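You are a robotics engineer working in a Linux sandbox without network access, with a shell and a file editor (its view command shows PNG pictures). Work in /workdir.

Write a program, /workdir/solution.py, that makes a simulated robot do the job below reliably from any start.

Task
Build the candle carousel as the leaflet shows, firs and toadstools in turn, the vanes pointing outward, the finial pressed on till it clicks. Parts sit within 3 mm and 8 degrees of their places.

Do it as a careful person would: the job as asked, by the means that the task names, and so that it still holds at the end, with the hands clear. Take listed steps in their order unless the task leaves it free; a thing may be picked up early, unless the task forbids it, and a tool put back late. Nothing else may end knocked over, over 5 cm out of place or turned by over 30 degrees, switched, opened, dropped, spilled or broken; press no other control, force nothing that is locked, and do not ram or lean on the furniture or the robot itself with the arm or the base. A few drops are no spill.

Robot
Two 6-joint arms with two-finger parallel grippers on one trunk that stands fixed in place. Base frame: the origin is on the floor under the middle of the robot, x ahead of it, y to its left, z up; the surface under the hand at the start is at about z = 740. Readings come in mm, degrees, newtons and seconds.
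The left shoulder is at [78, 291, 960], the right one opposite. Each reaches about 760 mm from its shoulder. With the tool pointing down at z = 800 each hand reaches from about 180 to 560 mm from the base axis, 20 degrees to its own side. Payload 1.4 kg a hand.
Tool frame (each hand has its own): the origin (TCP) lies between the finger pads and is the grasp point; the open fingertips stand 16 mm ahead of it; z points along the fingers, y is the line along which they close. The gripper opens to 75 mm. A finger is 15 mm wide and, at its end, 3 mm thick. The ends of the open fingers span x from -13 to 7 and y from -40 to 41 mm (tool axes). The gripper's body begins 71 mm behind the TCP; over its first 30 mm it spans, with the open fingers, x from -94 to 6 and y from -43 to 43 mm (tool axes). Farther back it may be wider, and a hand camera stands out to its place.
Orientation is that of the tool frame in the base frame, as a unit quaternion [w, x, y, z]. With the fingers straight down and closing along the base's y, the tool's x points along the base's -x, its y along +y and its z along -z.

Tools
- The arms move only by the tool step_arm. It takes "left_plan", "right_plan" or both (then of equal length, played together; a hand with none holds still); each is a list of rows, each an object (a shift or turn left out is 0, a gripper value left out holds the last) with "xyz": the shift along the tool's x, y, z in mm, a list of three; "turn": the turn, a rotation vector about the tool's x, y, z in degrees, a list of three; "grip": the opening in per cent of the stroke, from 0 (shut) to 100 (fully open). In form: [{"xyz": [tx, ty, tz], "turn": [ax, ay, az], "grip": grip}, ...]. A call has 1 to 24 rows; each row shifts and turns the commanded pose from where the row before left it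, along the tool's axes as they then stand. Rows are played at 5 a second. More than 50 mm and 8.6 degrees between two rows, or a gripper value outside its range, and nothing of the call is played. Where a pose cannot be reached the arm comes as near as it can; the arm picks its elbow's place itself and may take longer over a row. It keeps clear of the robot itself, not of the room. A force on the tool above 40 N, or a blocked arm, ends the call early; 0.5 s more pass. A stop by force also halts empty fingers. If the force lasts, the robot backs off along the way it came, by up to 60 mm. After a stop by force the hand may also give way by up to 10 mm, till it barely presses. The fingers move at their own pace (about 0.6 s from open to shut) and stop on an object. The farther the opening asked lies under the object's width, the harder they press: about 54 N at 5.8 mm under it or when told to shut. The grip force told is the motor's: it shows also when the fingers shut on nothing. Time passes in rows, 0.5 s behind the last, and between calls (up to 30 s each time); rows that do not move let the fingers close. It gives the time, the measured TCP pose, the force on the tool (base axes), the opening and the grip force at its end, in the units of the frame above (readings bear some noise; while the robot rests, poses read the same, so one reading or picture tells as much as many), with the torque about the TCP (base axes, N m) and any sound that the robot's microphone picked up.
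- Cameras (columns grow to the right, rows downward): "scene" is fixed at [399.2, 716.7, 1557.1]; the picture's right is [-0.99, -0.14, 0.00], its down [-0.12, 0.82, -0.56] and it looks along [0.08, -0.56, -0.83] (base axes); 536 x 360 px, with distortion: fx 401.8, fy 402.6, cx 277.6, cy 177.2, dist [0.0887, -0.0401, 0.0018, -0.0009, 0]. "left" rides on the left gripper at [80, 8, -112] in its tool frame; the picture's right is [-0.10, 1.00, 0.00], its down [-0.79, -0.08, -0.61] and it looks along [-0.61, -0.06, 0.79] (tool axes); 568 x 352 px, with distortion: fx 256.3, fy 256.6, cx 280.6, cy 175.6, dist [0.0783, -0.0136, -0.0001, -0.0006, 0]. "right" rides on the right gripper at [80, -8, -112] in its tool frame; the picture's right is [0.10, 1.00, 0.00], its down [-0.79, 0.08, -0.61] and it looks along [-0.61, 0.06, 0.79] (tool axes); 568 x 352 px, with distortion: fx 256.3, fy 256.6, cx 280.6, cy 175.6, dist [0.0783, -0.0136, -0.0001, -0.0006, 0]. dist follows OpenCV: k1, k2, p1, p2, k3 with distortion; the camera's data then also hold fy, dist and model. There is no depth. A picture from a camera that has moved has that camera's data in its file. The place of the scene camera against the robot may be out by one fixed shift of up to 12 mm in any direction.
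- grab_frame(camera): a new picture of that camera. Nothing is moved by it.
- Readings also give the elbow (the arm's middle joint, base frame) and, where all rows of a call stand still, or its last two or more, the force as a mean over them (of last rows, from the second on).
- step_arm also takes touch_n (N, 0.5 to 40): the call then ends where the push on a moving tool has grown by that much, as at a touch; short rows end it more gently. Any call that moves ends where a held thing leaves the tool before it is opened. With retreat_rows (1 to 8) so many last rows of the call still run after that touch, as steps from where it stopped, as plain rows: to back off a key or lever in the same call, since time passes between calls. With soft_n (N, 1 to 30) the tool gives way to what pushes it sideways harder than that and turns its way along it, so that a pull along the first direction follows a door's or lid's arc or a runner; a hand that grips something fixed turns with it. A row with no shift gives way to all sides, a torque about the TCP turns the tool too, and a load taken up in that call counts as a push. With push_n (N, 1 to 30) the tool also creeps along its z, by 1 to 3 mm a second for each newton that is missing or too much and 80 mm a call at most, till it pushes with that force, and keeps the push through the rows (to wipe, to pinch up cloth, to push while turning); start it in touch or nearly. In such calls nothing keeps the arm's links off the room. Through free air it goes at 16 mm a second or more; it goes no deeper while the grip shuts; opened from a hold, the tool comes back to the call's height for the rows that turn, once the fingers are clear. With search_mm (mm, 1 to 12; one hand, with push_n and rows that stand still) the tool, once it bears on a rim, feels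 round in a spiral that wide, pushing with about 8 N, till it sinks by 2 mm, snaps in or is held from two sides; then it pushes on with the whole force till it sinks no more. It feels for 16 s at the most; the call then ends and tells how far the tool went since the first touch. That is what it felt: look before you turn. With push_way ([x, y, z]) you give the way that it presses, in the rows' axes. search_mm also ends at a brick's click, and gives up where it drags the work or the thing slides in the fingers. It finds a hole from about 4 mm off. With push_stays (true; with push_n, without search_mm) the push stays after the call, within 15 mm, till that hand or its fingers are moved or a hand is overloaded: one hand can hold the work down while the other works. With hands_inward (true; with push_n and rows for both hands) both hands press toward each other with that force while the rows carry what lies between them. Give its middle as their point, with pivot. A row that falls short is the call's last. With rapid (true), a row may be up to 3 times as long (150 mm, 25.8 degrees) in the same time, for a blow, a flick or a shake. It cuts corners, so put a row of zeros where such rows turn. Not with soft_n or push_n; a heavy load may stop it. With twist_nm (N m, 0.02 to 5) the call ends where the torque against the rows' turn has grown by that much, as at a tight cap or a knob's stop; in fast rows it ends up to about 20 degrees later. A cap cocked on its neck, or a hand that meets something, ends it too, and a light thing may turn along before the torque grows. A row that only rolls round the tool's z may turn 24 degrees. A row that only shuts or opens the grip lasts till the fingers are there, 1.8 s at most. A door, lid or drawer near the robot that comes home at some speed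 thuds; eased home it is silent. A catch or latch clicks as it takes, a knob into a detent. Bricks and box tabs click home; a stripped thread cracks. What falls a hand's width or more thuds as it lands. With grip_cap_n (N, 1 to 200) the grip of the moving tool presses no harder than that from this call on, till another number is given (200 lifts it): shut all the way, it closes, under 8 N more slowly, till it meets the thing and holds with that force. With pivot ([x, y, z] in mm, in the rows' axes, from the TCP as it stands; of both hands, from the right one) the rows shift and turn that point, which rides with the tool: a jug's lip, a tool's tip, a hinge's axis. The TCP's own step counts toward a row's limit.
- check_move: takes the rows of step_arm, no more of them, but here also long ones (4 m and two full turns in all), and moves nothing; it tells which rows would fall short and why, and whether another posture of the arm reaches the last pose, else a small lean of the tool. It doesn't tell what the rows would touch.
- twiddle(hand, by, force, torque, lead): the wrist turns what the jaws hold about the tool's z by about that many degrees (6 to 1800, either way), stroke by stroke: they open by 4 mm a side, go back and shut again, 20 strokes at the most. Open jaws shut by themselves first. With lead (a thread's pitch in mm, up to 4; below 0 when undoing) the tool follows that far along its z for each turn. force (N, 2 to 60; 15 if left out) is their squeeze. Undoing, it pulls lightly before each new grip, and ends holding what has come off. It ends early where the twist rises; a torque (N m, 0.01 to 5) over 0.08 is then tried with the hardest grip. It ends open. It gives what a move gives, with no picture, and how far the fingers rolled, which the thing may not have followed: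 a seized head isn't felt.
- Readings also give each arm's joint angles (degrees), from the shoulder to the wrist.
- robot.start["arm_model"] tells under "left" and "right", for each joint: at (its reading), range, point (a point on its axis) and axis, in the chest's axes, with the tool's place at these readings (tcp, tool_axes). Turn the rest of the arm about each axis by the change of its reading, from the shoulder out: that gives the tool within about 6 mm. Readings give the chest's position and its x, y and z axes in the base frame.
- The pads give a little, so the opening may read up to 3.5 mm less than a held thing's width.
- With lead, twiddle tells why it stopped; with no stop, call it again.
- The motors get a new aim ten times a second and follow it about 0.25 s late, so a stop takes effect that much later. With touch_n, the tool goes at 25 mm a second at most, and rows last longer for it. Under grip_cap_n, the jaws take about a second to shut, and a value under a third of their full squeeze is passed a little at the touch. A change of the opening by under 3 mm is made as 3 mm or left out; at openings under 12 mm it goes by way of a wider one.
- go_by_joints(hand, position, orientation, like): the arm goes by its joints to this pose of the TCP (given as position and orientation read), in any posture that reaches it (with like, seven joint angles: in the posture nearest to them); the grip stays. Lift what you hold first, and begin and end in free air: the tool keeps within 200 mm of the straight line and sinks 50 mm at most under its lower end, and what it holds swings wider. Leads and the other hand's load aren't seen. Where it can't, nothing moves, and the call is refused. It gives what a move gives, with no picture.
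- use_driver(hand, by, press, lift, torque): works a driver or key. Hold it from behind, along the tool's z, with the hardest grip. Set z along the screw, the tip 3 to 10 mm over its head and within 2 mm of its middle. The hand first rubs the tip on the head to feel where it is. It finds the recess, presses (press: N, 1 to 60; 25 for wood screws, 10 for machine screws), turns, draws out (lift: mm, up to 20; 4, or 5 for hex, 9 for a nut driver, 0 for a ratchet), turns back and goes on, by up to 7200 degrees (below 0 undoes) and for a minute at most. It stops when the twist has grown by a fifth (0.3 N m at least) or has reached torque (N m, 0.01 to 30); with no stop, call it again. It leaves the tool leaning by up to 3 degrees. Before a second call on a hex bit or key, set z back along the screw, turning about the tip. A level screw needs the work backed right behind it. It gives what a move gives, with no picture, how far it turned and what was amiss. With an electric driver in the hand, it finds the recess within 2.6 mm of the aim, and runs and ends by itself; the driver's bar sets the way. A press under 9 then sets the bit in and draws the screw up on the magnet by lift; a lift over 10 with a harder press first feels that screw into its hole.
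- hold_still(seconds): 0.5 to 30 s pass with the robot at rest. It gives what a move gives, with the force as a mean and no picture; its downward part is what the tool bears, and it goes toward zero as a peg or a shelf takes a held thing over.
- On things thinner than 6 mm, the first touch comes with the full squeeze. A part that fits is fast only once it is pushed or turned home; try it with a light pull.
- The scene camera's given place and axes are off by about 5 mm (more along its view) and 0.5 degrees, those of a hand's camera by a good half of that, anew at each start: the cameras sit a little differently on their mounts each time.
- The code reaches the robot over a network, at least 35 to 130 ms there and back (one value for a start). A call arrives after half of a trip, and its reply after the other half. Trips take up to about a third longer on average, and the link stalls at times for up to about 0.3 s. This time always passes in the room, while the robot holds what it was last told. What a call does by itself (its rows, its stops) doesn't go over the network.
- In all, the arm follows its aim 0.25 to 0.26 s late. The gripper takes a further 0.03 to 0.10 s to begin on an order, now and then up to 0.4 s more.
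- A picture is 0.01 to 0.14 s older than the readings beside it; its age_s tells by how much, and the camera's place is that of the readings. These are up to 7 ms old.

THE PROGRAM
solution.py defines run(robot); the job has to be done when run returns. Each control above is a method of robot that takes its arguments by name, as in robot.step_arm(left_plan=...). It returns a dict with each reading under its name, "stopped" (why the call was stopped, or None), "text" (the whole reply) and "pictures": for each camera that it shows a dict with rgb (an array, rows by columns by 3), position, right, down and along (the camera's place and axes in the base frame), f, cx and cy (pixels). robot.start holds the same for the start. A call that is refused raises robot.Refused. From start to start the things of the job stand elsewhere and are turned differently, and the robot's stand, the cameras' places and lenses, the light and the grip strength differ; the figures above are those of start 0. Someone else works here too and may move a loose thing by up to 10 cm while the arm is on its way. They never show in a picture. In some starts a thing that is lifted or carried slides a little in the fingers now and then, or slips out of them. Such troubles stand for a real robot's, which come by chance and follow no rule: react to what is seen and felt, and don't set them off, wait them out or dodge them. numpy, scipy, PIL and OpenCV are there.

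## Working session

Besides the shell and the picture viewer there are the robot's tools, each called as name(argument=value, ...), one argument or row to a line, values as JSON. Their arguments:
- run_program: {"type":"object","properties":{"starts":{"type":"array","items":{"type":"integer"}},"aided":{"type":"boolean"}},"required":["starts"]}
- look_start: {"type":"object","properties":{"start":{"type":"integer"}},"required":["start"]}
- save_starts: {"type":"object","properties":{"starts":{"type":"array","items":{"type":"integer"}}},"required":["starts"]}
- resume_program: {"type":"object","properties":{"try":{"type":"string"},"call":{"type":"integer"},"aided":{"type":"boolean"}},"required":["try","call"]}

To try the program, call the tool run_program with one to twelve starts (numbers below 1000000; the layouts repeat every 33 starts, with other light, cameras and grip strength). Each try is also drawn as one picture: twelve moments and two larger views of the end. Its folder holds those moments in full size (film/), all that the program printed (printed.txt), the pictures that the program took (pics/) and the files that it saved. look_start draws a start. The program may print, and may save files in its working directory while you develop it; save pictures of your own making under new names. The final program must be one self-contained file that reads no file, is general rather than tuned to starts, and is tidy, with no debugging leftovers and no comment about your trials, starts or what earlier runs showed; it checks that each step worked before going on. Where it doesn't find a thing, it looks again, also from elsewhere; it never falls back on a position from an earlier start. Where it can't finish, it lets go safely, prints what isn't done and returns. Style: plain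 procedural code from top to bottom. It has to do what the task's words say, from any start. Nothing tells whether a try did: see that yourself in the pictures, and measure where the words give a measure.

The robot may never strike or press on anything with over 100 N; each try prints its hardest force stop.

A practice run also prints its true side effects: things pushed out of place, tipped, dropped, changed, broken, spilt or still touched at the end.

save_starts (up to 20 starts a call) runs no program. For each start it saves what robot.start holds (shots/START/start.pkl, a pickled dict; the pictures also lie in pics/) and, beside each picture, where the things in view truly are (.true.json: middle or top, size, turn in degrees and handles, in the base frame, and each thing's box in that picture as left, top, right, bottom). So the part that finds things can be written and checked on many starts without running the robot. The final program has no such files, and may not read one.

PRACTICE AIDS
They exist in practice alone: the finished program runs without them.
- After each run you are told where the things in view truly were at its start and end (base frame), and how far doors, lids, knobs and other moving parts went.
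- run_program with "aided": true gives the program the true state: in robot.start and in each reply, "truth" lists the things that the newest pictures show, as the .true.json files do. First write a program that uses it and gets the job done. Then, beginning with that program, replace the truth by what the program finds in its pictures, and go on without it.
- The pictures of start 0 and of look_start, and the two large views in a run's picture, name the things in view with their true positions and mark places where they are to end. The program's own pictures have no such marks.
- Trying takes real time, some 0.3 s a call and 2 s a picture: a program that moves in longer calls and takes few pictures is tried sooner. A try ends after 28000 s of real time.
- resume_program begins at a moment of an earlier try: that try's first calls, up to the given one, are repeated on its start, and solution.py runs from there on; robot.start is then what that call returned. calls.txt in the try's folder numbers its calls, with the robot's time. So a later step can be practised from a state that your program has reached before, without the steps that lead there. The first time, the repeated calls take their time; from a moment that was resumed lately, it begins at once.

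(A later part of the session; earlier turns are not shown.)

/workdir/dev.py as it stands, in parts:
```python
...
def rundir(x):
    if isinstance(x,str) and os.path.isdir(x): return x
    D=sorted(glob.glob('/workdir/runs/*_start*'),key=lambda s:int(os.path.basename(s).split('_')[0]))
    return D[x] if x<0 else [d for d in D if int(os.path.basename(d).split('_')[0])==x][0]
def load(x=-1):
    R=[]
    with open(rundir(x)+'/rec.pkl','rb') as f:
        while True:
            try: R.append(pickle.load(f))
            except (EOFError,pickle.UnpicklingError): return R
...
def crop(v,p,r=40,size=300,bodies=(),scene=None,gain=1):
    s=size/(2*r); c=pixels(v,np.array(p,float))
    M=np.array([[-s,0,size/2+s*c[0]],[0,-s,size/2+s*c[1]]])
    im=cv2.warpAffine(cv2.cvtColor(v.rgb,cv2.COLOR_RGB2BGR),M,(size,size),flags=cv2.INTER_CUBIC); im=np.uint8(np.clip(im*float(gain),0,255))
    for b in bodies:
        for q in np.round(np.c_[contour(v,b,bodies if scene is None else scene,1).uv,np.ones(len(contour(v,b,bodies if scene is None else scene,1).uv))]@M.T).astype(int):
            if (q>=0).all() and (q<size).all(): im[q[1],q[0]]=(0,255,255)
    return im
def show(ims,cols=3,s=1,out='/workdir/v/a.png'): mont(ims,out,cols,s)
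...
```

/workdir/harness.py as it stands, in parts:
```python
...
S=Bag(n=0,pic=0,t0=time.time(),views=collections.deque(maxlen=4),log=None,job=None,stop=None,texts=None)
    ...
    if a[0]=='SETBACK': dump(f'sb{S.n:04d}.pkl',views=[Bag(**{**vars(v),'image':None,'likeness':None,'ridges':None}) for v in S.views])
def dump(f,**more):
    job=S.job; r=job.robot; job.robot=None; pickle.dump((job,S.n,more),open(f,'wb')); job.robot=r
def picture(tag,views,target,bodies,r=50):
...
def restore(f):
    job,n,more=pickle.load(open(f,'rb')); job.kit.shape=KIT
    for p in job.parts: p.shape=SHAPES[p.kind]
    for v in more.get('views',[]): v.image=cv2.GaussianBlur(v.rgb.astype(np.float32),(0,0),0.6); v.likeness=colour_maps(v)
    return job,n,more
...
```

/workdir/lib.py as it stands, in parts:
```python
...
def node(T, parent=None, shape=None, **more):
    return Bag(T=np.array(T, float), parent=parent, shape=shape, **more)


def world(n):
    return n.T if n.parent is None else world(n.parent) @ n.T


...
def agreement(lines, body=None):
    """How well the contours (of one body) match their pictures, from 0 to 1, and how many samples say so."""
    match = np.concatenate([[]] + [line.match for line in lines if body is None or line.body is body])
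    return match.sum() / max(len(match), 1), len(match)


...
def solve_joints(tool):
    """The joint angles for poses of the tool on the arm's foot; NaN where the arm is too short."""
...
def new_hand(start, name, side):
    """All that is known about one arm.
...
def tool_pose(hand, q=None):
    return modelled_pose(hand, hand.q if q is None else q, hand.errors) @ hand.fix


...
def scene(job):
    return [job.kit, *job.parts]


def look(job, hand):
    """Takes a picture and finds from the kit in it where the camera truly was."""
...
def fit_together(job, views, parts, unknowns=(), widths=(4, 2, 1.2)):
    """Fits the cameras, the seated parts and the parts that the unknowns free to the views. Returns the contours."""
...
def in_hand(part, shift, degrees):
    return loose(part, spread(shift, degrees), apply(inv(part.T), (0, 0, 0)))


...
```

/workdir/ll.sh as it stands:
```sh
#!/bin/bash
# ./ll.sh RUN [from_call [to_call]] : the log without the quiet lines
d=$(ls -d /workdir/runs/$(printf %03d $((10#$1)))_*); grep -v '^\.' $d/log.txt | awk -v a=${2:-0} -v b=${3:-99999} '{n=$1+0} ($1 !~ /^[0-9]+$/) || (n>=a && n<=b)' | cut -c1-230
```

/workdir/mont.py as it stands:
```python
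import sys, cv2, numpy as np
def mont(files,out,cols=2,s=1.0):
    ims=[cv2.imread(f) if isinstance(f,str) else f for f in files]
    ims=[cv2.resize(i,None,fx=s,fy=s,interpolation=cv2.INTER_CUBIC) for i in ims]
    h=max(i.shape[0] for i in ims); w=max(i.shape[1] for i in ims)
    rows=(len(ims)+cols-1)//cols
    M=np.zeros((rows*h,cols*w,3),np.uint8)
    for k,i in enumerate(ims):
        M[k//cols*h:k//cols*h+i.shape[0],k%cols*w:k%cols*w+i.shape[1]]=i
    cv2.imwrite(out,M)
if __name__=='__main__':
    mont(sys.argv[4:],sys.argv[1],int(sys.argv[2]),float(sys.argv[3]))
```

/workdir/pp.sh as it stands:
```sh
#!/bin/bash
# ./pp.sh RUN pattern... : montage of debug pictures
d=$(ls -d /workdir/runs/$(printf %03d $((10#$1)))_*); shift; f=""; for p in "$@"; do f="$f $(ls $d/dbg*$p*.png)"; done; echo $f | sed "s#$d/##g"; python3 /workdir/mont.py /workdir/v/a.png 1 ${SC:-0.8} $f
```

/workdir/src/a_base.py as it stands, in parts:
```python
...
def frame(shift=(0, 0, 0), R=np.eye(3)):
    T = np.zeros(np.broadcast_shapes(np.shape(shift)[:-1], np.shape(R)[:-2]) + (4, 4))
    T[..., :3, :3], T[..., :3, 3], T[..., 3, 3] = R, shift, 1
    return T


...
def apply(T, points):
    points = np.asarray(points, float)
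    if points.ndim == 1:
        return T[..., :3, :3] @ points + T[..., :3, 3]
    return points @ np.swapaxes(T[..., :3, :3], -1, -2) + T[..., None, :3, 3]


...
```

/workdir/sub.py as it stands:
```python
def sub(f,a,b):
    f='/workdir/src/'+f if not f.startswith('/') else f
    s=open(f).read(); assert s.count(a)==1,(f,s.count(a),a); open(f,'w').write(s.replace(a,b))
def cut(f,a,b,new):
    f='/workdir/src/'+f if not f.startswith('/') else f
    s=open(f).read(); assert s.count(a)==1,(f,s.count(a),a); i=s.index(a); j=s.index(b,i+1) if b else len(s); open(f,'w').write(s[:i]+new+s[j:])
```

```bash
cd /workdir && ./ll.sh 21 420 | grep -v " hold candle\| hold pillar" | awk 'NR>22' | cut -c1-200
```

```text
 503 -- 643s cpu131 488MB 9 seated
 504 deliver candle left 0.3 None
 517 line_up [-0.1 2.5 0.9] [2.1 0.7 1.4] [-0. 0.5 -0.1]
 518 first [0.8 0.3 -4.9] [0.4 -0.3 0.5]
 521 pushed [0.5 -0.2 -0. 0.2 -0.4 0.2] [-1.7 0.3 4.7] False
 526 left candle 0.89 121 [0.4 -0.1 -0.3 0.1 0.2 -0.1] []
 526 -- 673s cpu134 488MB 10 seated
 526 fetch ['candle'] ('candle', 'right', 1, 0, 'at[-0.34 -0.94 46.73] w13.8 tilt30', ([-163., -25., 31.]), 0)
 530 before candle 0.9 75 True [-0.5 -0.1 -0.1 0.1 -0.3 -0. ]
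 533 reached candle 1 [-0.3 0.1 0.9]
 536 -- 686s cpu138 488MB 10 seated
 537 deliver candle right 0.2 None
 547 line_up [2.2 -0.3 3.3] [-0.1 -0.1 -0.7]
 548 first [-0.1 -0.2 -5.7] [-0.2 0.6 1.1]
 551 pushed [0.5 0.5 -0.1 0.2 -0.7 0.1] [-2.8 -1.6 4.9] False
 556 left candle 0.86 130 [0.3 0.3 -0.2 -0. -0.1 -0. ] []
 556 -- 709s cpu140 488MB 11 seated
 556 fetch ['beam'] ('beam', 'left', 18, 0, 'at[-45. -0. 15.] w18 tilt0', ([-148., 265., 4.]), 0)
 561 before beam 0.92 214 True [-0.8 -0.5 0.4 0.3 1.2 0. ]
 564 reached beam 1 [-1.6 -1.9 -1.7]
 567 hold beam [(0.88)] 112 17.0 [0.7 -0.2 -0.3 0.9 -0.4 1. ]
 567 -- 721s cpu142 488MB 11 seated
 568 hold beam [(0.89)] 112 17.0 [0.1 0.1 -0.2 0.2 0.1 0. ]
 568 deliver beam left 6.4 None
 573 hold beam [(0.84), (0.87)] 320 17.0 [-0. 0. -0. 0.2 0.2 -0.2]
 573 spin turntable 0.0 [-25. 62. 62. 63.] 62
 573 hold beam [(0.84), (0.88)] 321 17.0 [0. 0. 0. 0. -0. 0.]
 589 line_up [0.3 1.8 0.7] [0.2 -0.9 1.2] [0.6 0.3 1. ] [-0.7 -0.1 -3.5] [0.2 -0. -0.4]
 590 first [0.4 -0. -5.1] [1.7 -1.1 0.7]
 600 line_up [-0.9 0.8 -0.2] [1.3 1. 0.9] [0.2 0.2 0.8]
 601 first [0.7 0.6 -3.2] [0.8 -0.5 0.8]
 604 pushed [0.6 0.1 0.1 -0. -0.6 0. ] [-1. 0.5 4.4] False
 609 left beam 0.89 360 [1. 0.4 0.2 -0. -0.3 -0. ] []
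 609 -- 783s cpu148 488MB 12 seated
 609 fetch ['hub'] ('hub', 'left', 1, 0, 'at[-1.54 -1.83 39.58] w12 tilt20', ([-180., -189., 24.]), 0)
 613 before hub 0.82 360 True [0.1 0. -0.3 -0.3 -0. 0.1]
 625 reached hub 0 [-0.2 0.9 -2.4]
 628 hold hub [(0.8)] 333 11.9 [-0.8 -0.1 0.3 0.3 -0.2 -0. ]
 628 -- 802s cpu151 488MB 12 seated
 629 hold hub [(0.81)] 332 11.9 [-0. -0. 0. -0. 0. 0.]
 629 deliver hub left 0.2 None
 633 hold hub [(0.75), (0.77)] 519 11.8 [-0.1 -0.1 0.4 -0.1 -0.1 -0. ]
 633 spin turntable -180.0 [-26. 43. 43. 49.] 43
 633 hold hub [(0.76), (0.78)] 516 11.8 [0. -0. -0.1 -0. 0. 0. ]
 639 line_up [1.5 4.4 -1. ] [0.3 0.4 0.8]
 640 first [0.5 -0.5 -2.7] [1.2 -0.8 1.1]
 643 pushed [2.4 -0.5 -0.3 -0.9 -1.4 0.3] [0. 0.9 2.6] False
 648 spin hub 3.0 [5. 6. 6. 14.] -21
 648 left hub 0.79 600 [0.2 0.3 -0.1 -0.1 -0.2 0.2] []
 652 spin hub 0.0 [7. 23. 28. 56.] -20
 652 -- 830s cpu153 488MB 13 seated
 652 fetch ['vane'] ('vane', 'right', 20, 0, 'at[62. -3.38 27.25] w36.0 tilt25', ([-63., -201., 14.]), 0)
 657 before vane 0.8 198 True [-0.1 0.4 -0. 1.7 -0.3 1.2]
 666 reached vane 0.6 [0.1 -0.5 -0.8]
 669 hold vane [(0.75)] 204 34.6 [0.2 0.1 0.4 0.4 -0.6 -0.1]
 669 -- 850s cpu158 488MB 13 seated
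 670 hold vane [(0.75)] 202 34.6 [-0. 0. 0.1 0.1 -0. 0. ]
 670 deliver vane right 1.6 None
 674 hold vane [(0.75), (0.57)] 349 34.6 [-0.1 -0. 0.2 -0.5 -0. -0.1]
 674 spin hub 0.0 [12. 32. 38. 52.] -14
 674 hold vane [(0.75), (0.58)] 348 34.6 [0.1 -0. -0.1 -0.1 0.1 -0. ]
 696 line_up [-1.4 2.6 1.9] [2. -1.5 1.4] [-0.8 1.3 -0.5] [-1. 0.4 -2.5] [0.7 -0.2 0.3] [-0.9 1. -1.1] [-0.1 0.5 -0.5]
 697 first [-0.1 0.6 -4.6] [-0.8 -0.6 -0.3]
 700 pushed [0.4 0.2 0.2 0.4 -2.4 -1.5] [-0.4 0.3 2.2] False
 705 spin hub -1.5 [-55. -8. 91. 97.] 41
 705 left vane 0.65 330 [-0.3 -0.2 0.5 -0.2 2.8 -0.2] [([1.12, -0.44, 137.69, 2.03, 1.42, -78.45])]
 705 -- 891s cpu162 488MB 14 seated
 705 fetch ['vane'] ('vane', 'right', 21, 0, 'at[65.76 -4.37 29.37] w36.0 tilt32', ([3., -200., 14.]), 0)
 709 before vane 0.79 185 True [-0.2 0.5 0.1 2. 0.4 1. ]
 718 reached vane 0.6 [0.2 -1.3 -0. ]
 721 hold vane [(0.73)] 170 34.4 [-0.3 0.2 -0.3 -0.3 0.7 -1.8]
 721 -- 907s cpu166 488MB 14 seated
 722 hold vane [(0.74)] 168 34.4 [0.1 -0. -0.1 -0. 0. 0. ]
 722 deliver vane right 0.8 None
 726 hold vane [(0.63), (0.5)] 388 34.4 [-0.2 -0.1 0.3 0.1 -0.1 -0.3]
 726 find_held [(0.56), (0.56)] [-0.2 -0.1 0.4 0. -0.1 -0.3]
 726 spin hub 0.0 [-18. -3. 140. 140.] 69
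 726 hold vane [(0.63), (0.5)] 388 34.4 [0. -0. -0.1 0. -0. -0. ]
 726 find_held [(0.56), (0.56)] [0.1 0. -0.1 0. -0. 0. ]
 732 hold vane [(0.47), (0.69)] 378 34.4 [0.1 0.1 -0.1 0. 0.1 -0. ]
 732 find_held [(0.57), (0.57)] [0.1 0.1 -0.1 0. 0.1 -0. ]
 735 hold vane [(0.49), (0.72)] 382 34.4 [-0.1 -0.1 0.2 -0. -0.1 -0. ]
 738 hold vane [(0.48), (0.72)] 379 34.4 [-0. 0. 0. -0. 0. 0.]
 738 line_up [0.9 0. -1.2] [-0.6 0.2 3.5] [-0.8 1.6 -1.4] [0.3 0. 1.5]
 739 first [-0.5 -0.4 -4.6] [-0.1 0.3 0.3]
 742 pushed [0.5 -0.1 0.3 1.8 -1.9 -1.5] [-0.8 -1.2 3.2] False
 747 spin hub 0.0 [75. 87. 182. 190.] 135
 747 left vane 0.65 387 [-0.4 -0. 0.7 2.1 2.2 0.1] [([0.85, -0.74, 137.62, 2.46, 0.41, -77.41])]
 747 -- 941s cpu169 488MB 15 seated
 747 fetch ['vane'] ('vane', 'right', 34, 0, 'at[60.09 -4.58 29.82] w36.0 tilt27', ([-80., -316., 11.]), 3)
 751 before vane 0.76 198 True [-0.4 0.1 -0.6 0.6 -0.4 -0.2]
 763 reached vane 0 [-0.2 0.2 -2.8]
 766 hold vane [(0.6)] 259 34.6 [0.1 0.3 0. 0.5 0.6 -0. ]
 766 -- 963s cpu172 488MB 15 seated
 767 hold vane [(0.59)] 259 34.6 [0. 0. -0. 0. 0. -0.]
 767 deliver vane right 2.3 None
 771 hold vane [(0.62), (0.64)] 463 34.6 [0.3 -0. -0.4 0.8 0.6 -0.2]
 771 spin hub 0.0 [36. 43. 168. 168.] 105
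 771 hold vane [(0.62), (0.64)] 464 34.6 [0. -0. -0. 0. 0. -0.]
 798 line_up [-1.3 2.2 -1.5] [-0.7 0.5 -1.6] [-1.2 0. -0.7] [-0.4 0.2 -1.8] [1.3 0. 5. ] [-0.2 -0.3 -2.8] [-0.7 0.1 -0.8]
 799 first [-0. 0.7 -4.7] [3.8 1.2 0.1]
 802 pushed [0.6 0.2 0.9 1. -2.9 -1.4] [-1. -1.4 -0.6] False
 807 spin hub 60.0 [29. 143. 143. 181.] 143
 807 left vane 0.09 328 [-2.8 0.2 1.4 2.7 0.5 -4.1] [([1.39, -0.8 , 137.31, 2.39, 1.39, -15.98])]
 807 SETBACK the vane is not on its seat
 807 -- 1011s cpu176 488MB 15 seated
 808 -- 1014s cpu177 488MB 15 seated
 808 fetch ['vane'] ('vane', 'right', 41, 1, 'at[66.36 -9.03 15.79] w2.0 tilt109', ([-147., -327., 12.]), 91)
 812 before vane 0.66 194 True [-0.4 0.2 -0.4 -0.4 -3.5 0.3]
 818 reached vane 0.8 [1.4 -1. 0.9]
 821 hold vane [(0.63)] 189 1.0 [0.3 0.2 0.1 0.2 0.2 -0.5]
 821 -- 1032s cpu183 488MB 15 seated
 822 hold vane [(0.64)] 188 1.0 [-0. -0. -0. -0. 0. 0.]
 822 deliver vane right inf (35, 'at[32.74 6.81 23.18] w2.0 tilt67')
 828 hold vane [(0.47), (0.54)] 328 1.0 [0.3 0.7 -0.3 2.7 -0.8 1.6]
 828 find_held [(0.48), (0.53), (0.53), (0.46)] [-1.4 -0.6 1.2 1.6 1.3 2.3]
 832 hold vane [(0.52), (0.51)] 302 1.0 [1.1 0.9 -0.6 1.9 -1.8 0.8]
 832 find_held [(0.53), (0.55), (0.46), (0.35)] [0.3 -1. 0.2 0.4 -0.8 1.7]
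 836 hold vane [(0.53), (0.55)] 294 1.0 [0.3 -0.2 0.1 0.6 -0.8 0.4]
 836 find_held [(0.53), (0.56), (0.43), (0.47)] [0.2 -0.8 -0.1 2.3 -0.9 3. ]
 840 hold vane [(0.55), (0.55)] 295 1.0 [0.3 -0.4 0. -1.3 -0.9 -1.2]
 840 find_held [(0.55), (0.5), (0.55), (0.43)] [0.4 -0.4 0. -1.3 -0.9 -1.3]
 840 reached vane 0.6 [-0.9 -0.7 -1.1]
 848 hold vane [(0.54), (0.56)] 238 1.0 [0.5 1. 0.3 0.6 -1. -0.9]
 848 find_held [(0.55), (0.5), (0.28), (0.28)] [-1.5 1. -1.2 0.2 -2.4 -0.5]
 849 -- 1096s cpu189 488MB 15 seated
 850 hold vane [(0.59)] 49 1.0 [0. 0.1 0.1 0.3 0.1 -0.1]
 850 deliver vane left 2.4 None
 855 hold vane [(0.63), (0.47)] 161 1.0 [0. 0.1 0.5 -0.7 1. -0.1]
 855 find_held [(0.51), (0.62), (0.41), (0.56)] [2.2 -1.2 1.1 -3.5 1.6 0.3]
 855 spin hub -37.5 [-85. 33. 109. 124.] 71
 855 hold vane [(0.61), (0.58)] 163 1.0 [0.2 -0.2 0.3 0.2 0.6 0.3]
 855 SETBACK the vane has slid, or its seat has turned away
 855 -- 1109s cpu191 488MB 15 seated
 856 hold vane [(0.55)] 51 1.0 [0.1 1.5 0. 3.8 0.9 -1.7]
 856 find_held [(0.56), (0.37), (0.51), (0.36)] [0.2 1.6 -0.1 3.9 0.9 -2. ]
 856 deliver vane left 4.3 None
 861 hold vane [(0.57), (0.45)] 195 1.0 [1.3 -0.3 0.9 -1.7 -1.1 1.4]
 861 find_held [(0.47), (0.32), (0.48), (0.41)] [2.3 -0.6 1.4 -1.8 -1.7 1.5]
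 861 spin hub 0.0 [-68. 81. 172. 172.] 127
 861 hold vane [(0.54), (0.43)] 197 1.0 [-1.1 0. -0.3 0.2 0. -0. ]
 861 find_held [(0.46), (0.26), (0.39)] [-1.3 0.1 -0.4 0.2 0.1 -0.1]
 864 hold vane [(0.58), (0.4)] 192 1.0 [-0.5 0.1 -0.1 0. -0.2 -0.2]
 864 find_held [(0.44), (0.51), (0.38)] [0.8 -1.1 -0.3 -2.8 1.4 0.8]
 868 hold vane [(0.54), (0.52)] 195 1.0 [-0.4 -0.1 -0.1 0.1 0.5 0.2]
 868 find_held [(0.44), (0.4), (0.37), (0.4)] [-2.6 1.4 0.1 3.2 -2.2 -1.4]
 872 hold vane [(0.63), (0.43)] 196 1.0 [0.2 0.1 -0.1 -0.2 0.3 0.3]
 872 find_held [(0.47), (0.41), (0.47)] [0.4 0. -0.1 -0.3 0.5 0.4]
 876 hold vane [(0.64), (0.4)] 198 1.0 [-0.2 -0. 0.1 -0. -0. 0.1]
 876 find_held [(0.46), (0.45), (0.38)] [-0.3 0. 0.2 -0. -0.1 -0. ]
 879 hold vane [(0.63), (0.41)] 192 1.0 [0.2 0. -0.1 -0. 0.4 0.1]
 879 find_held [(0.47), (0.46), (0.45)] [0.4 -0. -0.1 0.1 0.4 -0. ]
 882 hold vane [(0.64), (0.42)] 194 1.0 [-0.1 -0. -0.1 -0.1 0.1 0.2]
 882 find_held [(0.48), (0.48), (0.45)] [2.5 -1.6 0.5 -2.8 0.9 1.3]
 886 hold vane [(0.51), (0.49)] 191 1.0 [-1.2 -0.1 -0.6 -0.1 0.3 0.1]
 886 find_held [(0.4), (0.38), (0.43), (0.39)] [1.2 -0.9 0.5 2.3 0.3 -0.2]
 886 line_up [5. 5.1 -0.8] [-3.4 -2.9 2.4] [0.4 0.7 -1.4] [-0.8 -0.6 -0.5] [1.1 -0.9 -0. ] [3.5 1.6 -2.1] [2.2 1.4 -3.6]
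 887 first [1.7 0.9 -7.3] [-0.4 -0.7 1.5]
 890 hold vane [(0.35), (0.5)] 160 1.0 [-0.7 0.5 -1.2 -0.7 -0.7 -0.1]
 890 find_held [(0.44), (0.43), (0.33), (0.32)] [-2.7 2.2 -1.5 2.4 -2.2 -1.8]
 890 pushed [-1.3 0.6 0.6 3. 0.5 -0.4] [0.6 0.2 1.6] False
 895 spin hub 0.0 [40. 58. 180. 180.] 119
 895 left vane 0.64 289 [0. 0.7 -0.2 -2. -1.9 0.1] [([0.38, -1.14, 138.25, 2.18, -0.85, -54. ])]
 895 -- 1161s cpu197 488MB 16 seated
 895 fetch ['vane'] ('vane', 'right', 46, 1, 'at[0. 7.66 -1.43] w5.5 tilt130', ([163., -165., 1.]), 155)
 900 before vane 0.67 250 True [-0.1 0.6 -0.6 -0.1 -0.1 -1.3]
 906 reached vane 0.8 [-0.4 2. -0.3]
 909 hold vane [(0.78)] 229 4.7 [-1. -0. -0.1 -0.2 1.7 0. ]
 909 -- 1178s cpu202 488MB 16 seated
 910 hold vane [(0.79)] 229 4.7 [-0.1 0. 0.1 0.1 0.1 0.1]
 910 deliver vane right inf (41, 'at[36.13 4.66 22.17] w2.0 tilt74')
 916 hold vane [(0.55), (0.76)] 391 4.8 [0.4 0. -0.2 -0.2 0.1 -0.5]
 920 hold vane [(0.52), (0.65)] 200 4.8 [0.2 -0. -0.1 -0.4 -0.8 -0.6]
 924 hold vane [(0.69), (0.62)] 169 4.8 [-0.3 0.1 0.3 0.3 1.2 -0.2]
 924 reached vane 0.8 [0.1 -0.4 1.1]
 932 hold vane [(0.6), (0.48)] 216 1.0 [-0.6 0.1 0.1 -1. 0.9 1.3]
 932 find_held [(0.52), (0.52)] [-0.7 0.1 0.1 -1. 0.9 1.3]
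 933 -- 1203s cpu205 488MB 16 seated
 934 hold vane [(0.6)] 56 1.0 [-0.1 -0.3 1.1 -0. -0.9 0.4]
 934 deliver vane left 5.8 None
 939 hold vane [(0.63), (0.22)] 188 1.0 [-0.3 -0.2 0.1 -0. -0.1 0.5]
 939 find_held [(0.35), (0.3), (0.32), (0.46)] [5.3 0. -5.7 1.2 -1.3 0.1]
 939 spin hub 0.0 [137. 140. 247. 247.] 193
 939 hold vane [(0.44), (0.5)] 183 1.0 [0.6 0.4 -0.7 0.3 0.1 -1.3]
 939 find_held [(0.47), (0.3), (0.5), (0.44)] [0.5 -0. -0.9 -1.9 0.4 -0.2]
 942 hold vane [(0.6), (0.53)] 178 1.0 [0.8 0.4 -1.5 -0.8 -0.3 0.1]
 942 find_held [(0.46), (0.29), (0.38), (0.33)] [1.4 0.7 -1.1 1.4 -0.4 -1.2]
 946 hold vane [(0.44), (0.48)] 179 1.0 [0.3 -0.1 0.1 0. -0.7 -0.1]
 946 find_held [(0.47), (0.29), (0.27), (0.3)] [0.5 -0.1 0.2 0.2 -1.1 -0.2]
 946 line_up [2.5 3. -1.7] [0.3 0.5 -1. ]
 947 first [1.4 -0.9 -2.6] [0.1 0.1 1.5]
 950 hold vane [(0.48), (0.55)] 155 1.0 [0.6 -0.2 -0.9 0.2 0.1 0.7]
 950 find_held [(0.52), (0.32), (0.31)] [0.7 -0.2 -1. 0.1 0.2 1. ]
 950 pushed [2.1 0.9 10.3 0.9 -6.4 4. ] [-0.5 -0.9 3.7] False
 953 hold vane [(0.49), (0.55)] 150 1.0 [0.3 0.1 -0.4 -0.1 -0.1 0.6]
 953 find_held [(0.54), (0.28), (0.3), (0.32)] [-0.2 0.2 -0.7 -0.1 1.2 0.8]
 953 pushed [2. 1. 10.1 1. -7.9 6.7] [-2.1 1.5 4.2] False
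 956 hold vane [(0.52), (0.58)] 149 1.0 [-0. 0. 0. 0.1 0.1 -0.1]
 956 find_held [(0.53), (0.25), (0.3), (0.66)] [-0.9 -0.3 -0.5 -2.7 0.1 0.4]
 956 pushed [2.2 0.6 11.1 -0.2 -11.3 12.1] [-1.5 1.2 4.5] False
 957 SETBACK the vane does not go home
 957 -- 1243s cpu210 488MB 16 seated
 958 hold vane [(0.69)] 86 1.0 [-0.7 0.4 0.9 0. -0.3 -0.8]
 958 deliver vane left 9.6 None
 963 hold vane [(0.7), (0.56)] 153 1.0 [0.2 -0.2 -0.3 0.1 0.3 0.5]
 963 spin hub -12.0 [-33. -17. 52. 76.] 18
 963 hold vane [(0.69), (0.57)] 153 1.0 [-0.1 0.1 0. -0.1 -0.2 -0.1]
 971 line_up [3.2 3.8 -2.3] [-0.2 0.4 -0.1]
 972 first [1. -0.2 -4.4] [0.1 -0.6 1.6]
 975 pushed [0.3 0.1 0.3 0.7 -1.8 2.9] [-0.3 0.4 -0.2] False
 980 spin hub 178.5 [141. 219. 219. 240.] 219
 980 left vane 0.69 199 [0.4 1.4 0.8 1.5 -3.4 0. ] [([0.1 , -0.05, 137.88, -2.61, 0.04, 108.61])]
 980 -- 1272s cpu213 488MB 17 seated
 980 fetch ['vane'] ('vane', 'right', 64, 1, 'at[37.71 -8.33 16.12] w2.0 tilt109', ([36., -355., 9.]), 72)
 980 SETBACK the left hand did not get to its goal
 980 -- 1276s cpu216 488MB 17 seated
 980 fetch ['vane'] ('vane', 'right', 64, 1, 'at[37.71 -8.33 16.12] w2.0 tilt109', ([36., -355., 9.]), 72)
 980 SETBACK the left hand did not get to its goal
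 980 -- 1280s cpu220 488MB 17 seated
 980 fetch ['vane'] ('vane', 'right', 64, 1, 'at[37.71 -8.33 16.12] w2.0 tilt109', ([36., -355., 9.]), 72)
 980 SETBACK the left hand did not get to its goal
 980 -- 1283s cpu223 488MB 17 seated
 980 fetch ['vane'] ('vane', 'right', 64, 1, 'at[37.71 -8.33 16.12] w2.0 tilt109', ([36., -355., 9.]), 72)
 980 SETBACK the left hand did not get to its goal
 980 -- 1287s cpu227 488MB 17 seated
 980 fetch ['vane'] ('vane', 'right', 64, 1, 'at[37.71 -8.33 16.12] w2.0 tilt109', ([36., -355., 9.]), 72)
 980 SETBACK the left hand did not get to its goal
 980 -- 1291s cpu231 488MB 17 seated
 980 fetch ['vane'] ('vane', 'right', 64, 1, 'at[37.71 -8.33 16.12] w2.0 tilt109', ([36., -355., 9.]), 72)
 980 SETBACK the left hand did not get to its goal
 980 -- 1294s cpu234 488MB 17 seated
 980 fetch ['vane'] ('vane', 'right', 64, 1, 'at[37.71 -8.33 16.12] w2.0 tilt109', ([36., -355., 9.]), 72)
 980 SETBACK the left hand did not get to its goal
 981 END 1306s
```

```bash
cd /workdir && ./pp.sh 21 0807_left 0842_swap 0855_over 0939_over 0980_left; ls runs/021_start27/dbg0[89]* | xargs -n1 basename | tr '\n' ' '
```

```text
dbg0807_left.png dbg0842_swap.png dbg0855_over.png dbg0939_over.png dbg0980_left.png
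dbg0807_left.png dbg0842_swap.png dbg0855_over.png dbg0861_over.png dbg0895_left.png dbg0926_swap.png dbg0939_over.png dbg0963_over.png dbg0980_left.png 
```

View /workdir/v/a.png

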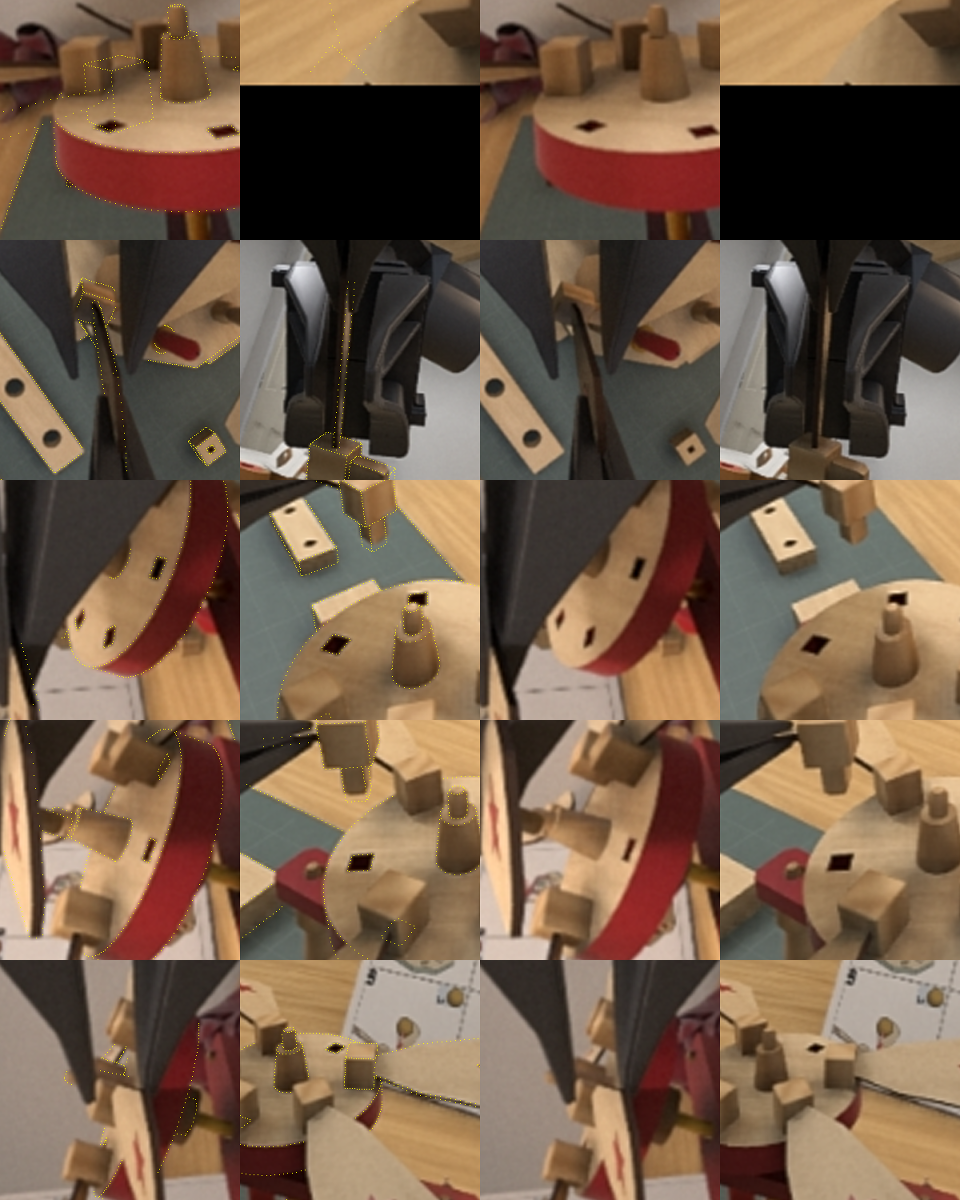

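```bash
cd /workdir && export OMP_NUM_THREADS=1 OPENBLAS_NUM_THREADS=1 && cat > t3.py <<'E'
from harness import *
job,n,m=restore('runs/021_start27/sb0855.pkl'); V=m['views'][-2:]; h=job.hands[0]; p=h.held
print([v.hand.name for v in V],inv(p.T))
p.parent=[v for v in V if v.hand is h][0].tool
ims=[crop(v,apply(world(p),(25,0,18)),r,480,b,scene(job),1.3) for b in([p],[]) for v,r in zip(V,(60,90))]
show(ims,2)
E
python3 t3.py
```

```text
['right', 'left'] [[ 0.94  0.01 -0.34 31.52]
 [-0.31 -0.42 -0.86  6.68]
 [-0.15  0.91 -0.39 23.51]
 [ 0.    0.    0.    1.  ]]
```

View /workdir/v/a.png

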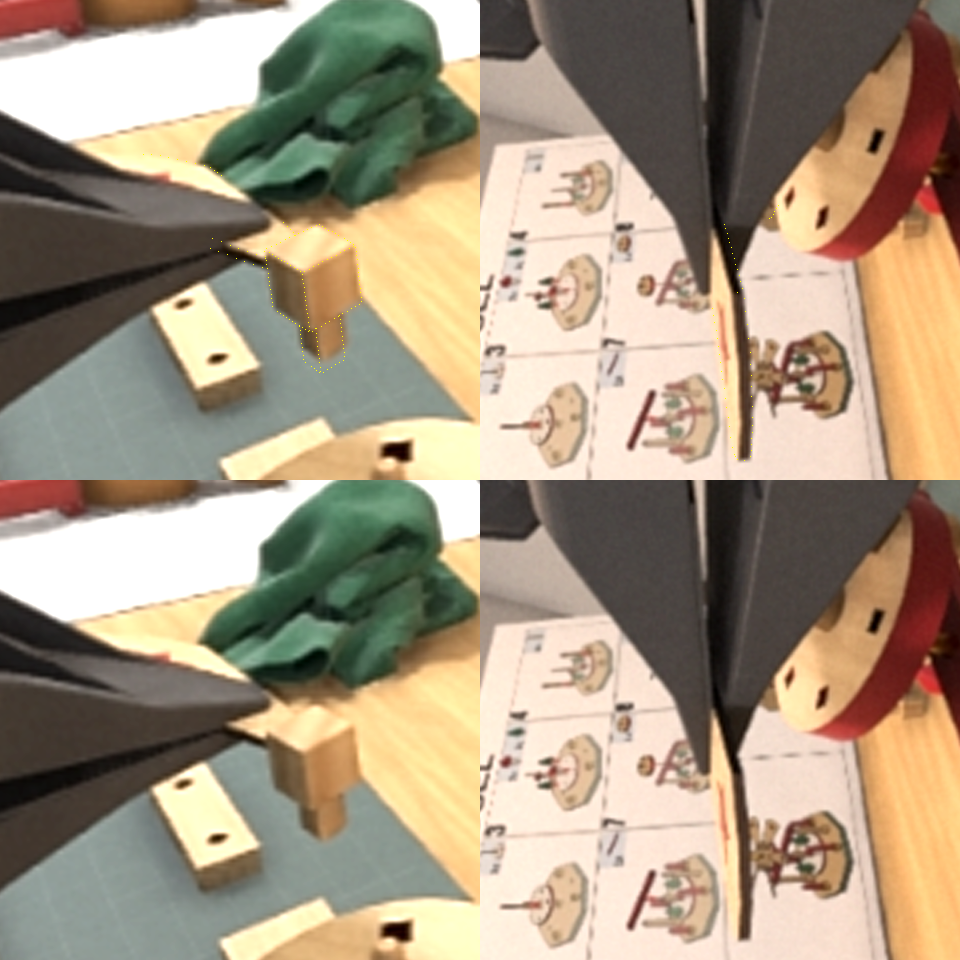

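```bash
cd /workdir && ls runs/021_start27/pics | sed -n '1,6p;700,706p'; ls runs/021_start27/pics | wc -l; du -sh runs/021_start27; cat runs/021_start27/pics/$(ls runs/021_start27/pics | grep json | tail -1); echo; sed -n '850,858p' runs/021_start27/calls.txt; grep -n "^85[0-6] " runs/021_start27/texts.txt
```

```text
000_left.json
000_left.png
000_right.json
000_right.png
000_scene.json
000_scene.png
749_left.png
750_right.json
750_right.png
752_left.json
752_left.png
753_right.json
753_right.png
922
542M	runs/021_start27
{"position": [305.9, -62.6, 994.9], "right": [0.2351, 0.7056, -0.6685], "down": [-0.537, 0.6676, 0.5158], "along": [0.8102, 0.2376, 0.5358], "f": 256.3, "cx": 280.6, "cy": 175.6, "fy": 256.6, "dist": [0.0783, -0.0136, -0.0001, -0.0006, 0], "model": "radial", "age_s": 0.05}
850 1645.8 s grab_frame
851 1651.8 s step_arm
852 1656.5 s step_arm
853 1661.6 s step_arm
854 1661.7 s grab_frame
855 1661.8 s grab_frame
856 1662.5 s grab_frame
857 1667.6 s step_arm
858 1670.6 s step_arm
455:851 step_arm ('left_plan', 24) 1651.8 1.0 14.0 [2.3, -1.5, 1.2] [0.8, 0.1, -0.8] []
456:852 step_arm ('left_plan', 21) 1656.5 1.0 14.0 [0.3, -0.9, 1.6] [-0.4, -0.3, -0.7] []
457:853 step_arm ('right_plan', 21) 1661.6 1.0 14.0 [1.1, 0.3, 0.0] [-3.4, -3.5, -1.1] []
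```

```bash
cd /workdir && ls runs/021_start27/pics | grep "^85" | tr '\n' ' '; du -sh runs/021_start27/*/ ; ls -la runs/021_start27/ck0855.pkl; cat >> harness.py <<'E'
def pic_of(d,n):
    f=glob.glob(f'{d}/pics/{n:03d}_*.json')
    if not f: return None,None
    p=json.load(open(f[0])); p['rgb']=cv2.imread(f[0][:-4]+'png')[...,::-1].copy(); return f[0].split('_')[-1][:-5],p
def views_at(run,calls,ck=None):
    """The job of the last checkpoint before the calls, with the hands where the pictures of these calls were taken."""
    d=rundir(run); cks=sorted(glob.glob(d+'/ck*.pkl')); f=f'{d}/{ck}' if ck else [c for c in cks if int(c[-8:-4])<=calls[0]][-1]
    job,_,_=restore(f); S.job=job; gaps={}
    for l in open(d+'/texts.txt'):
        if int(l.split()[0])<calls[0]: gaps=re.findall(r'([\d.]+) ([\d.]+) \[',l)[0]
    pics=[pic_of(d,n) for n in calls]
    for name,p in pics:
        h=job.hands[name=='right']; _,p0=None,json.load(open(f'{d}/pics/000_{name}.json')) if os.path.exists(f'{d}/pics/000_{name}.json') else None
        cam=frame(p['position'],Rotation.from_matrix(np.transpose([p['right'],p['down'],p['along']])).as_matrix())
        st=pickle.load(open('/workdir/shots/0/start.pkl','rb')); m=new_hand(st,name,h.side).mount
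        h.q=h.aim=solve_joints(inv(h.foot)@cam@inv(m))
    for h,g in zip(job.hands,gaps):
        h.gap=float(g); h.tool=node(tool_pose(h))
        if h.held: h.held.parent=h.tool
    V=[]
    for name,p in pics:
        job.robot=Bag(grab_frame=lambda camera:dict(pictures={camera:p})); V.append(look(job,job.hands[name=='right']))
    return job,V
E
cat > t3.py <<'E'
from harness import *
ims=[]; D=[]
for calls in ([673,674],[725,726],[770,771],[854,855],[860,861],[938,939],[962,963],[915,916],[827,828],[909],[669],[821]):
    job,V=views_at(21,calls,ck={909:'ck0909.pkl',669:'ck0669.pkl',821:'ck0821.pkl'}.get(calls[0])); h=[h for h in job.hands if h.held][0]; p=h.held
    l=fit_together(job,V,[],[in_hand(p,2,3)],(8,5,3,2,1.2)); print(calls,[(v.found,round(agreement([x for x in l if x.view is v],p)[0],2)) for v in V])
    D.append((job,V,p)); ims+=[crop(v,apply(world(p),(0,0,12)),28,190,[p],scene(job),1.2) for v in V]
for job,V,p in D: job.robot=None
pickle.dump(D,open('vane_views.pkl','wb')); show(ims,6)
E
python3 t3.py
```

```text
852_left.json 852_left.png 853_right.json 853_right.png 856_left.json 856_left.png 857_right.json 857_right.png 3.0M	runs/021_start27/film/
122M	runs/021_start27/pics/
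-rw-r--r-- 1 agent agent 7612044 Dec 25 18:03 runs/021_start27/ck0855.pklTraceback (most recent call last):
  File "/workdir/t3.py", line 4, in <module>
    job,V=views_at(21,calls,ck={909:'ck0909.pkl',669:'ck0669.pkl',821:'ck0821.pkl'}.get(calls[0])); h=[h for h in job.hands if h.held][0]; p=h.held
          ~~~~~~~~^^^^^^^^^^^^^^^^^^^^^^^^^^^^^^^^^^^^^^^^^^^^^^^^^^^^^^^^^^^^^^^^^^^^^^^^^^^^^^^^
  File "/workdir/harness.py", line 70, in views_at
    cam=frame(p['position'],Rotation.from_matrix(np.transpose([p['right'],p['down'],p['along']])).as_matrix())
              ~^^^^^^^^^^^^
TypeError: 'NoneType' object is not subscriptable
```

View /workdir/v/a.png

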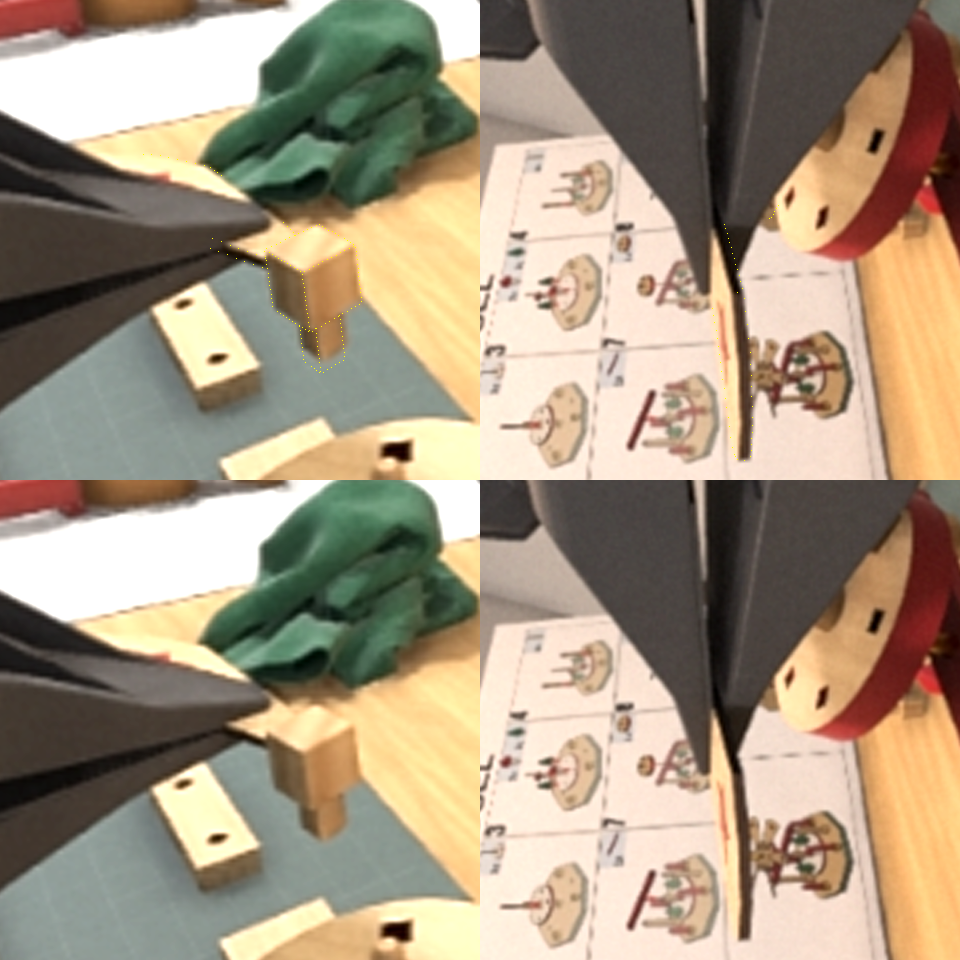

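```bash
cd /workdir && python3 - <<'E'
from sub import *
H='/workdir/harness.py'
sub(H,"""    f=glob.glob(f'{d}/pics/{n:03d}_*.json')
    if not f: return None,None
""","""    G=[int(l.split()[0]) for l in open(d+'/calls.txt') if 'grab_frame' in l]
    F=sorted([f for f in glob.glob(d+'/pics/*.json') if not os.path.basename(f).startswith('000') and 'true' not in f],key=lambda f:int(os.path.basename(f).split('_')[0]))
    f=[F[G.index(n)-len(G)]]
""")
sub(H,"; _,p0=None,json.load(open(f'{d}/pics/000_{name}.json')) if os.path.exists(f'{d}/pics/000_{name}.json') else None","")
sub(H,"pickle.dump((job,S.n,more),open(f,'wb'))","Pick(open(f,'wb')).dump((job,S.n,more))")
sub(H,"def dump(f,","""FIXED=dict(SHAPES,kit=KIT,stand=STAND,palm=PALM,f1=FINGERS[1],f2=FINGERS[-1]); IDS={id(v):k for k,v in FIXED.items()}
class Pick(pickle.Pickler):
    def persistent_id(s,o): return IDS.get(id(o))
class Unpick(pickle.Unpickler):
    def persistent_load(s,k): return FIXED[k]
def dump(f,""")
sub(H,"job,n,more=pickle.load(open(f,'rb')); job.kit","job,n,more=Unpick(open(f,'rb')).load(); job.kit")
E
python3 t3.py
```

```text
[673, 674] [(True, np.float64(0.57)), (True, np.float64(0.75))]
[725, 726] [(True, np.float64(0.5)), (True, np.float64(0.63))]
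[770, 771] [(True, np.float64(0.63)), (True, np.float64(0.62))]
[854, 855] [(True, np.float64(0.46)), (True, np.float64(0.6))]
[860, 861] [(True, np.float64(0.45)), (True, np.float64(0.57))]
[938, 939] [(True, np.float64(0.48)), (True, np.float64(0.53))]
[962, 963] [(True, np.float64(0.53)), (True, np.float64(0.42))]
[915, 916] [(np.False_, np.float64(0.56)), (True, np.float64(0.77))]
[827, 828] [(True, np.float64(0.52)), (np.False_, np.float64(0.54))]
[909] [(True, np.float64(0.79))]
[669] [(True, np.float64(0.76))]
[821] [(True, np.float64(0.63))]
```

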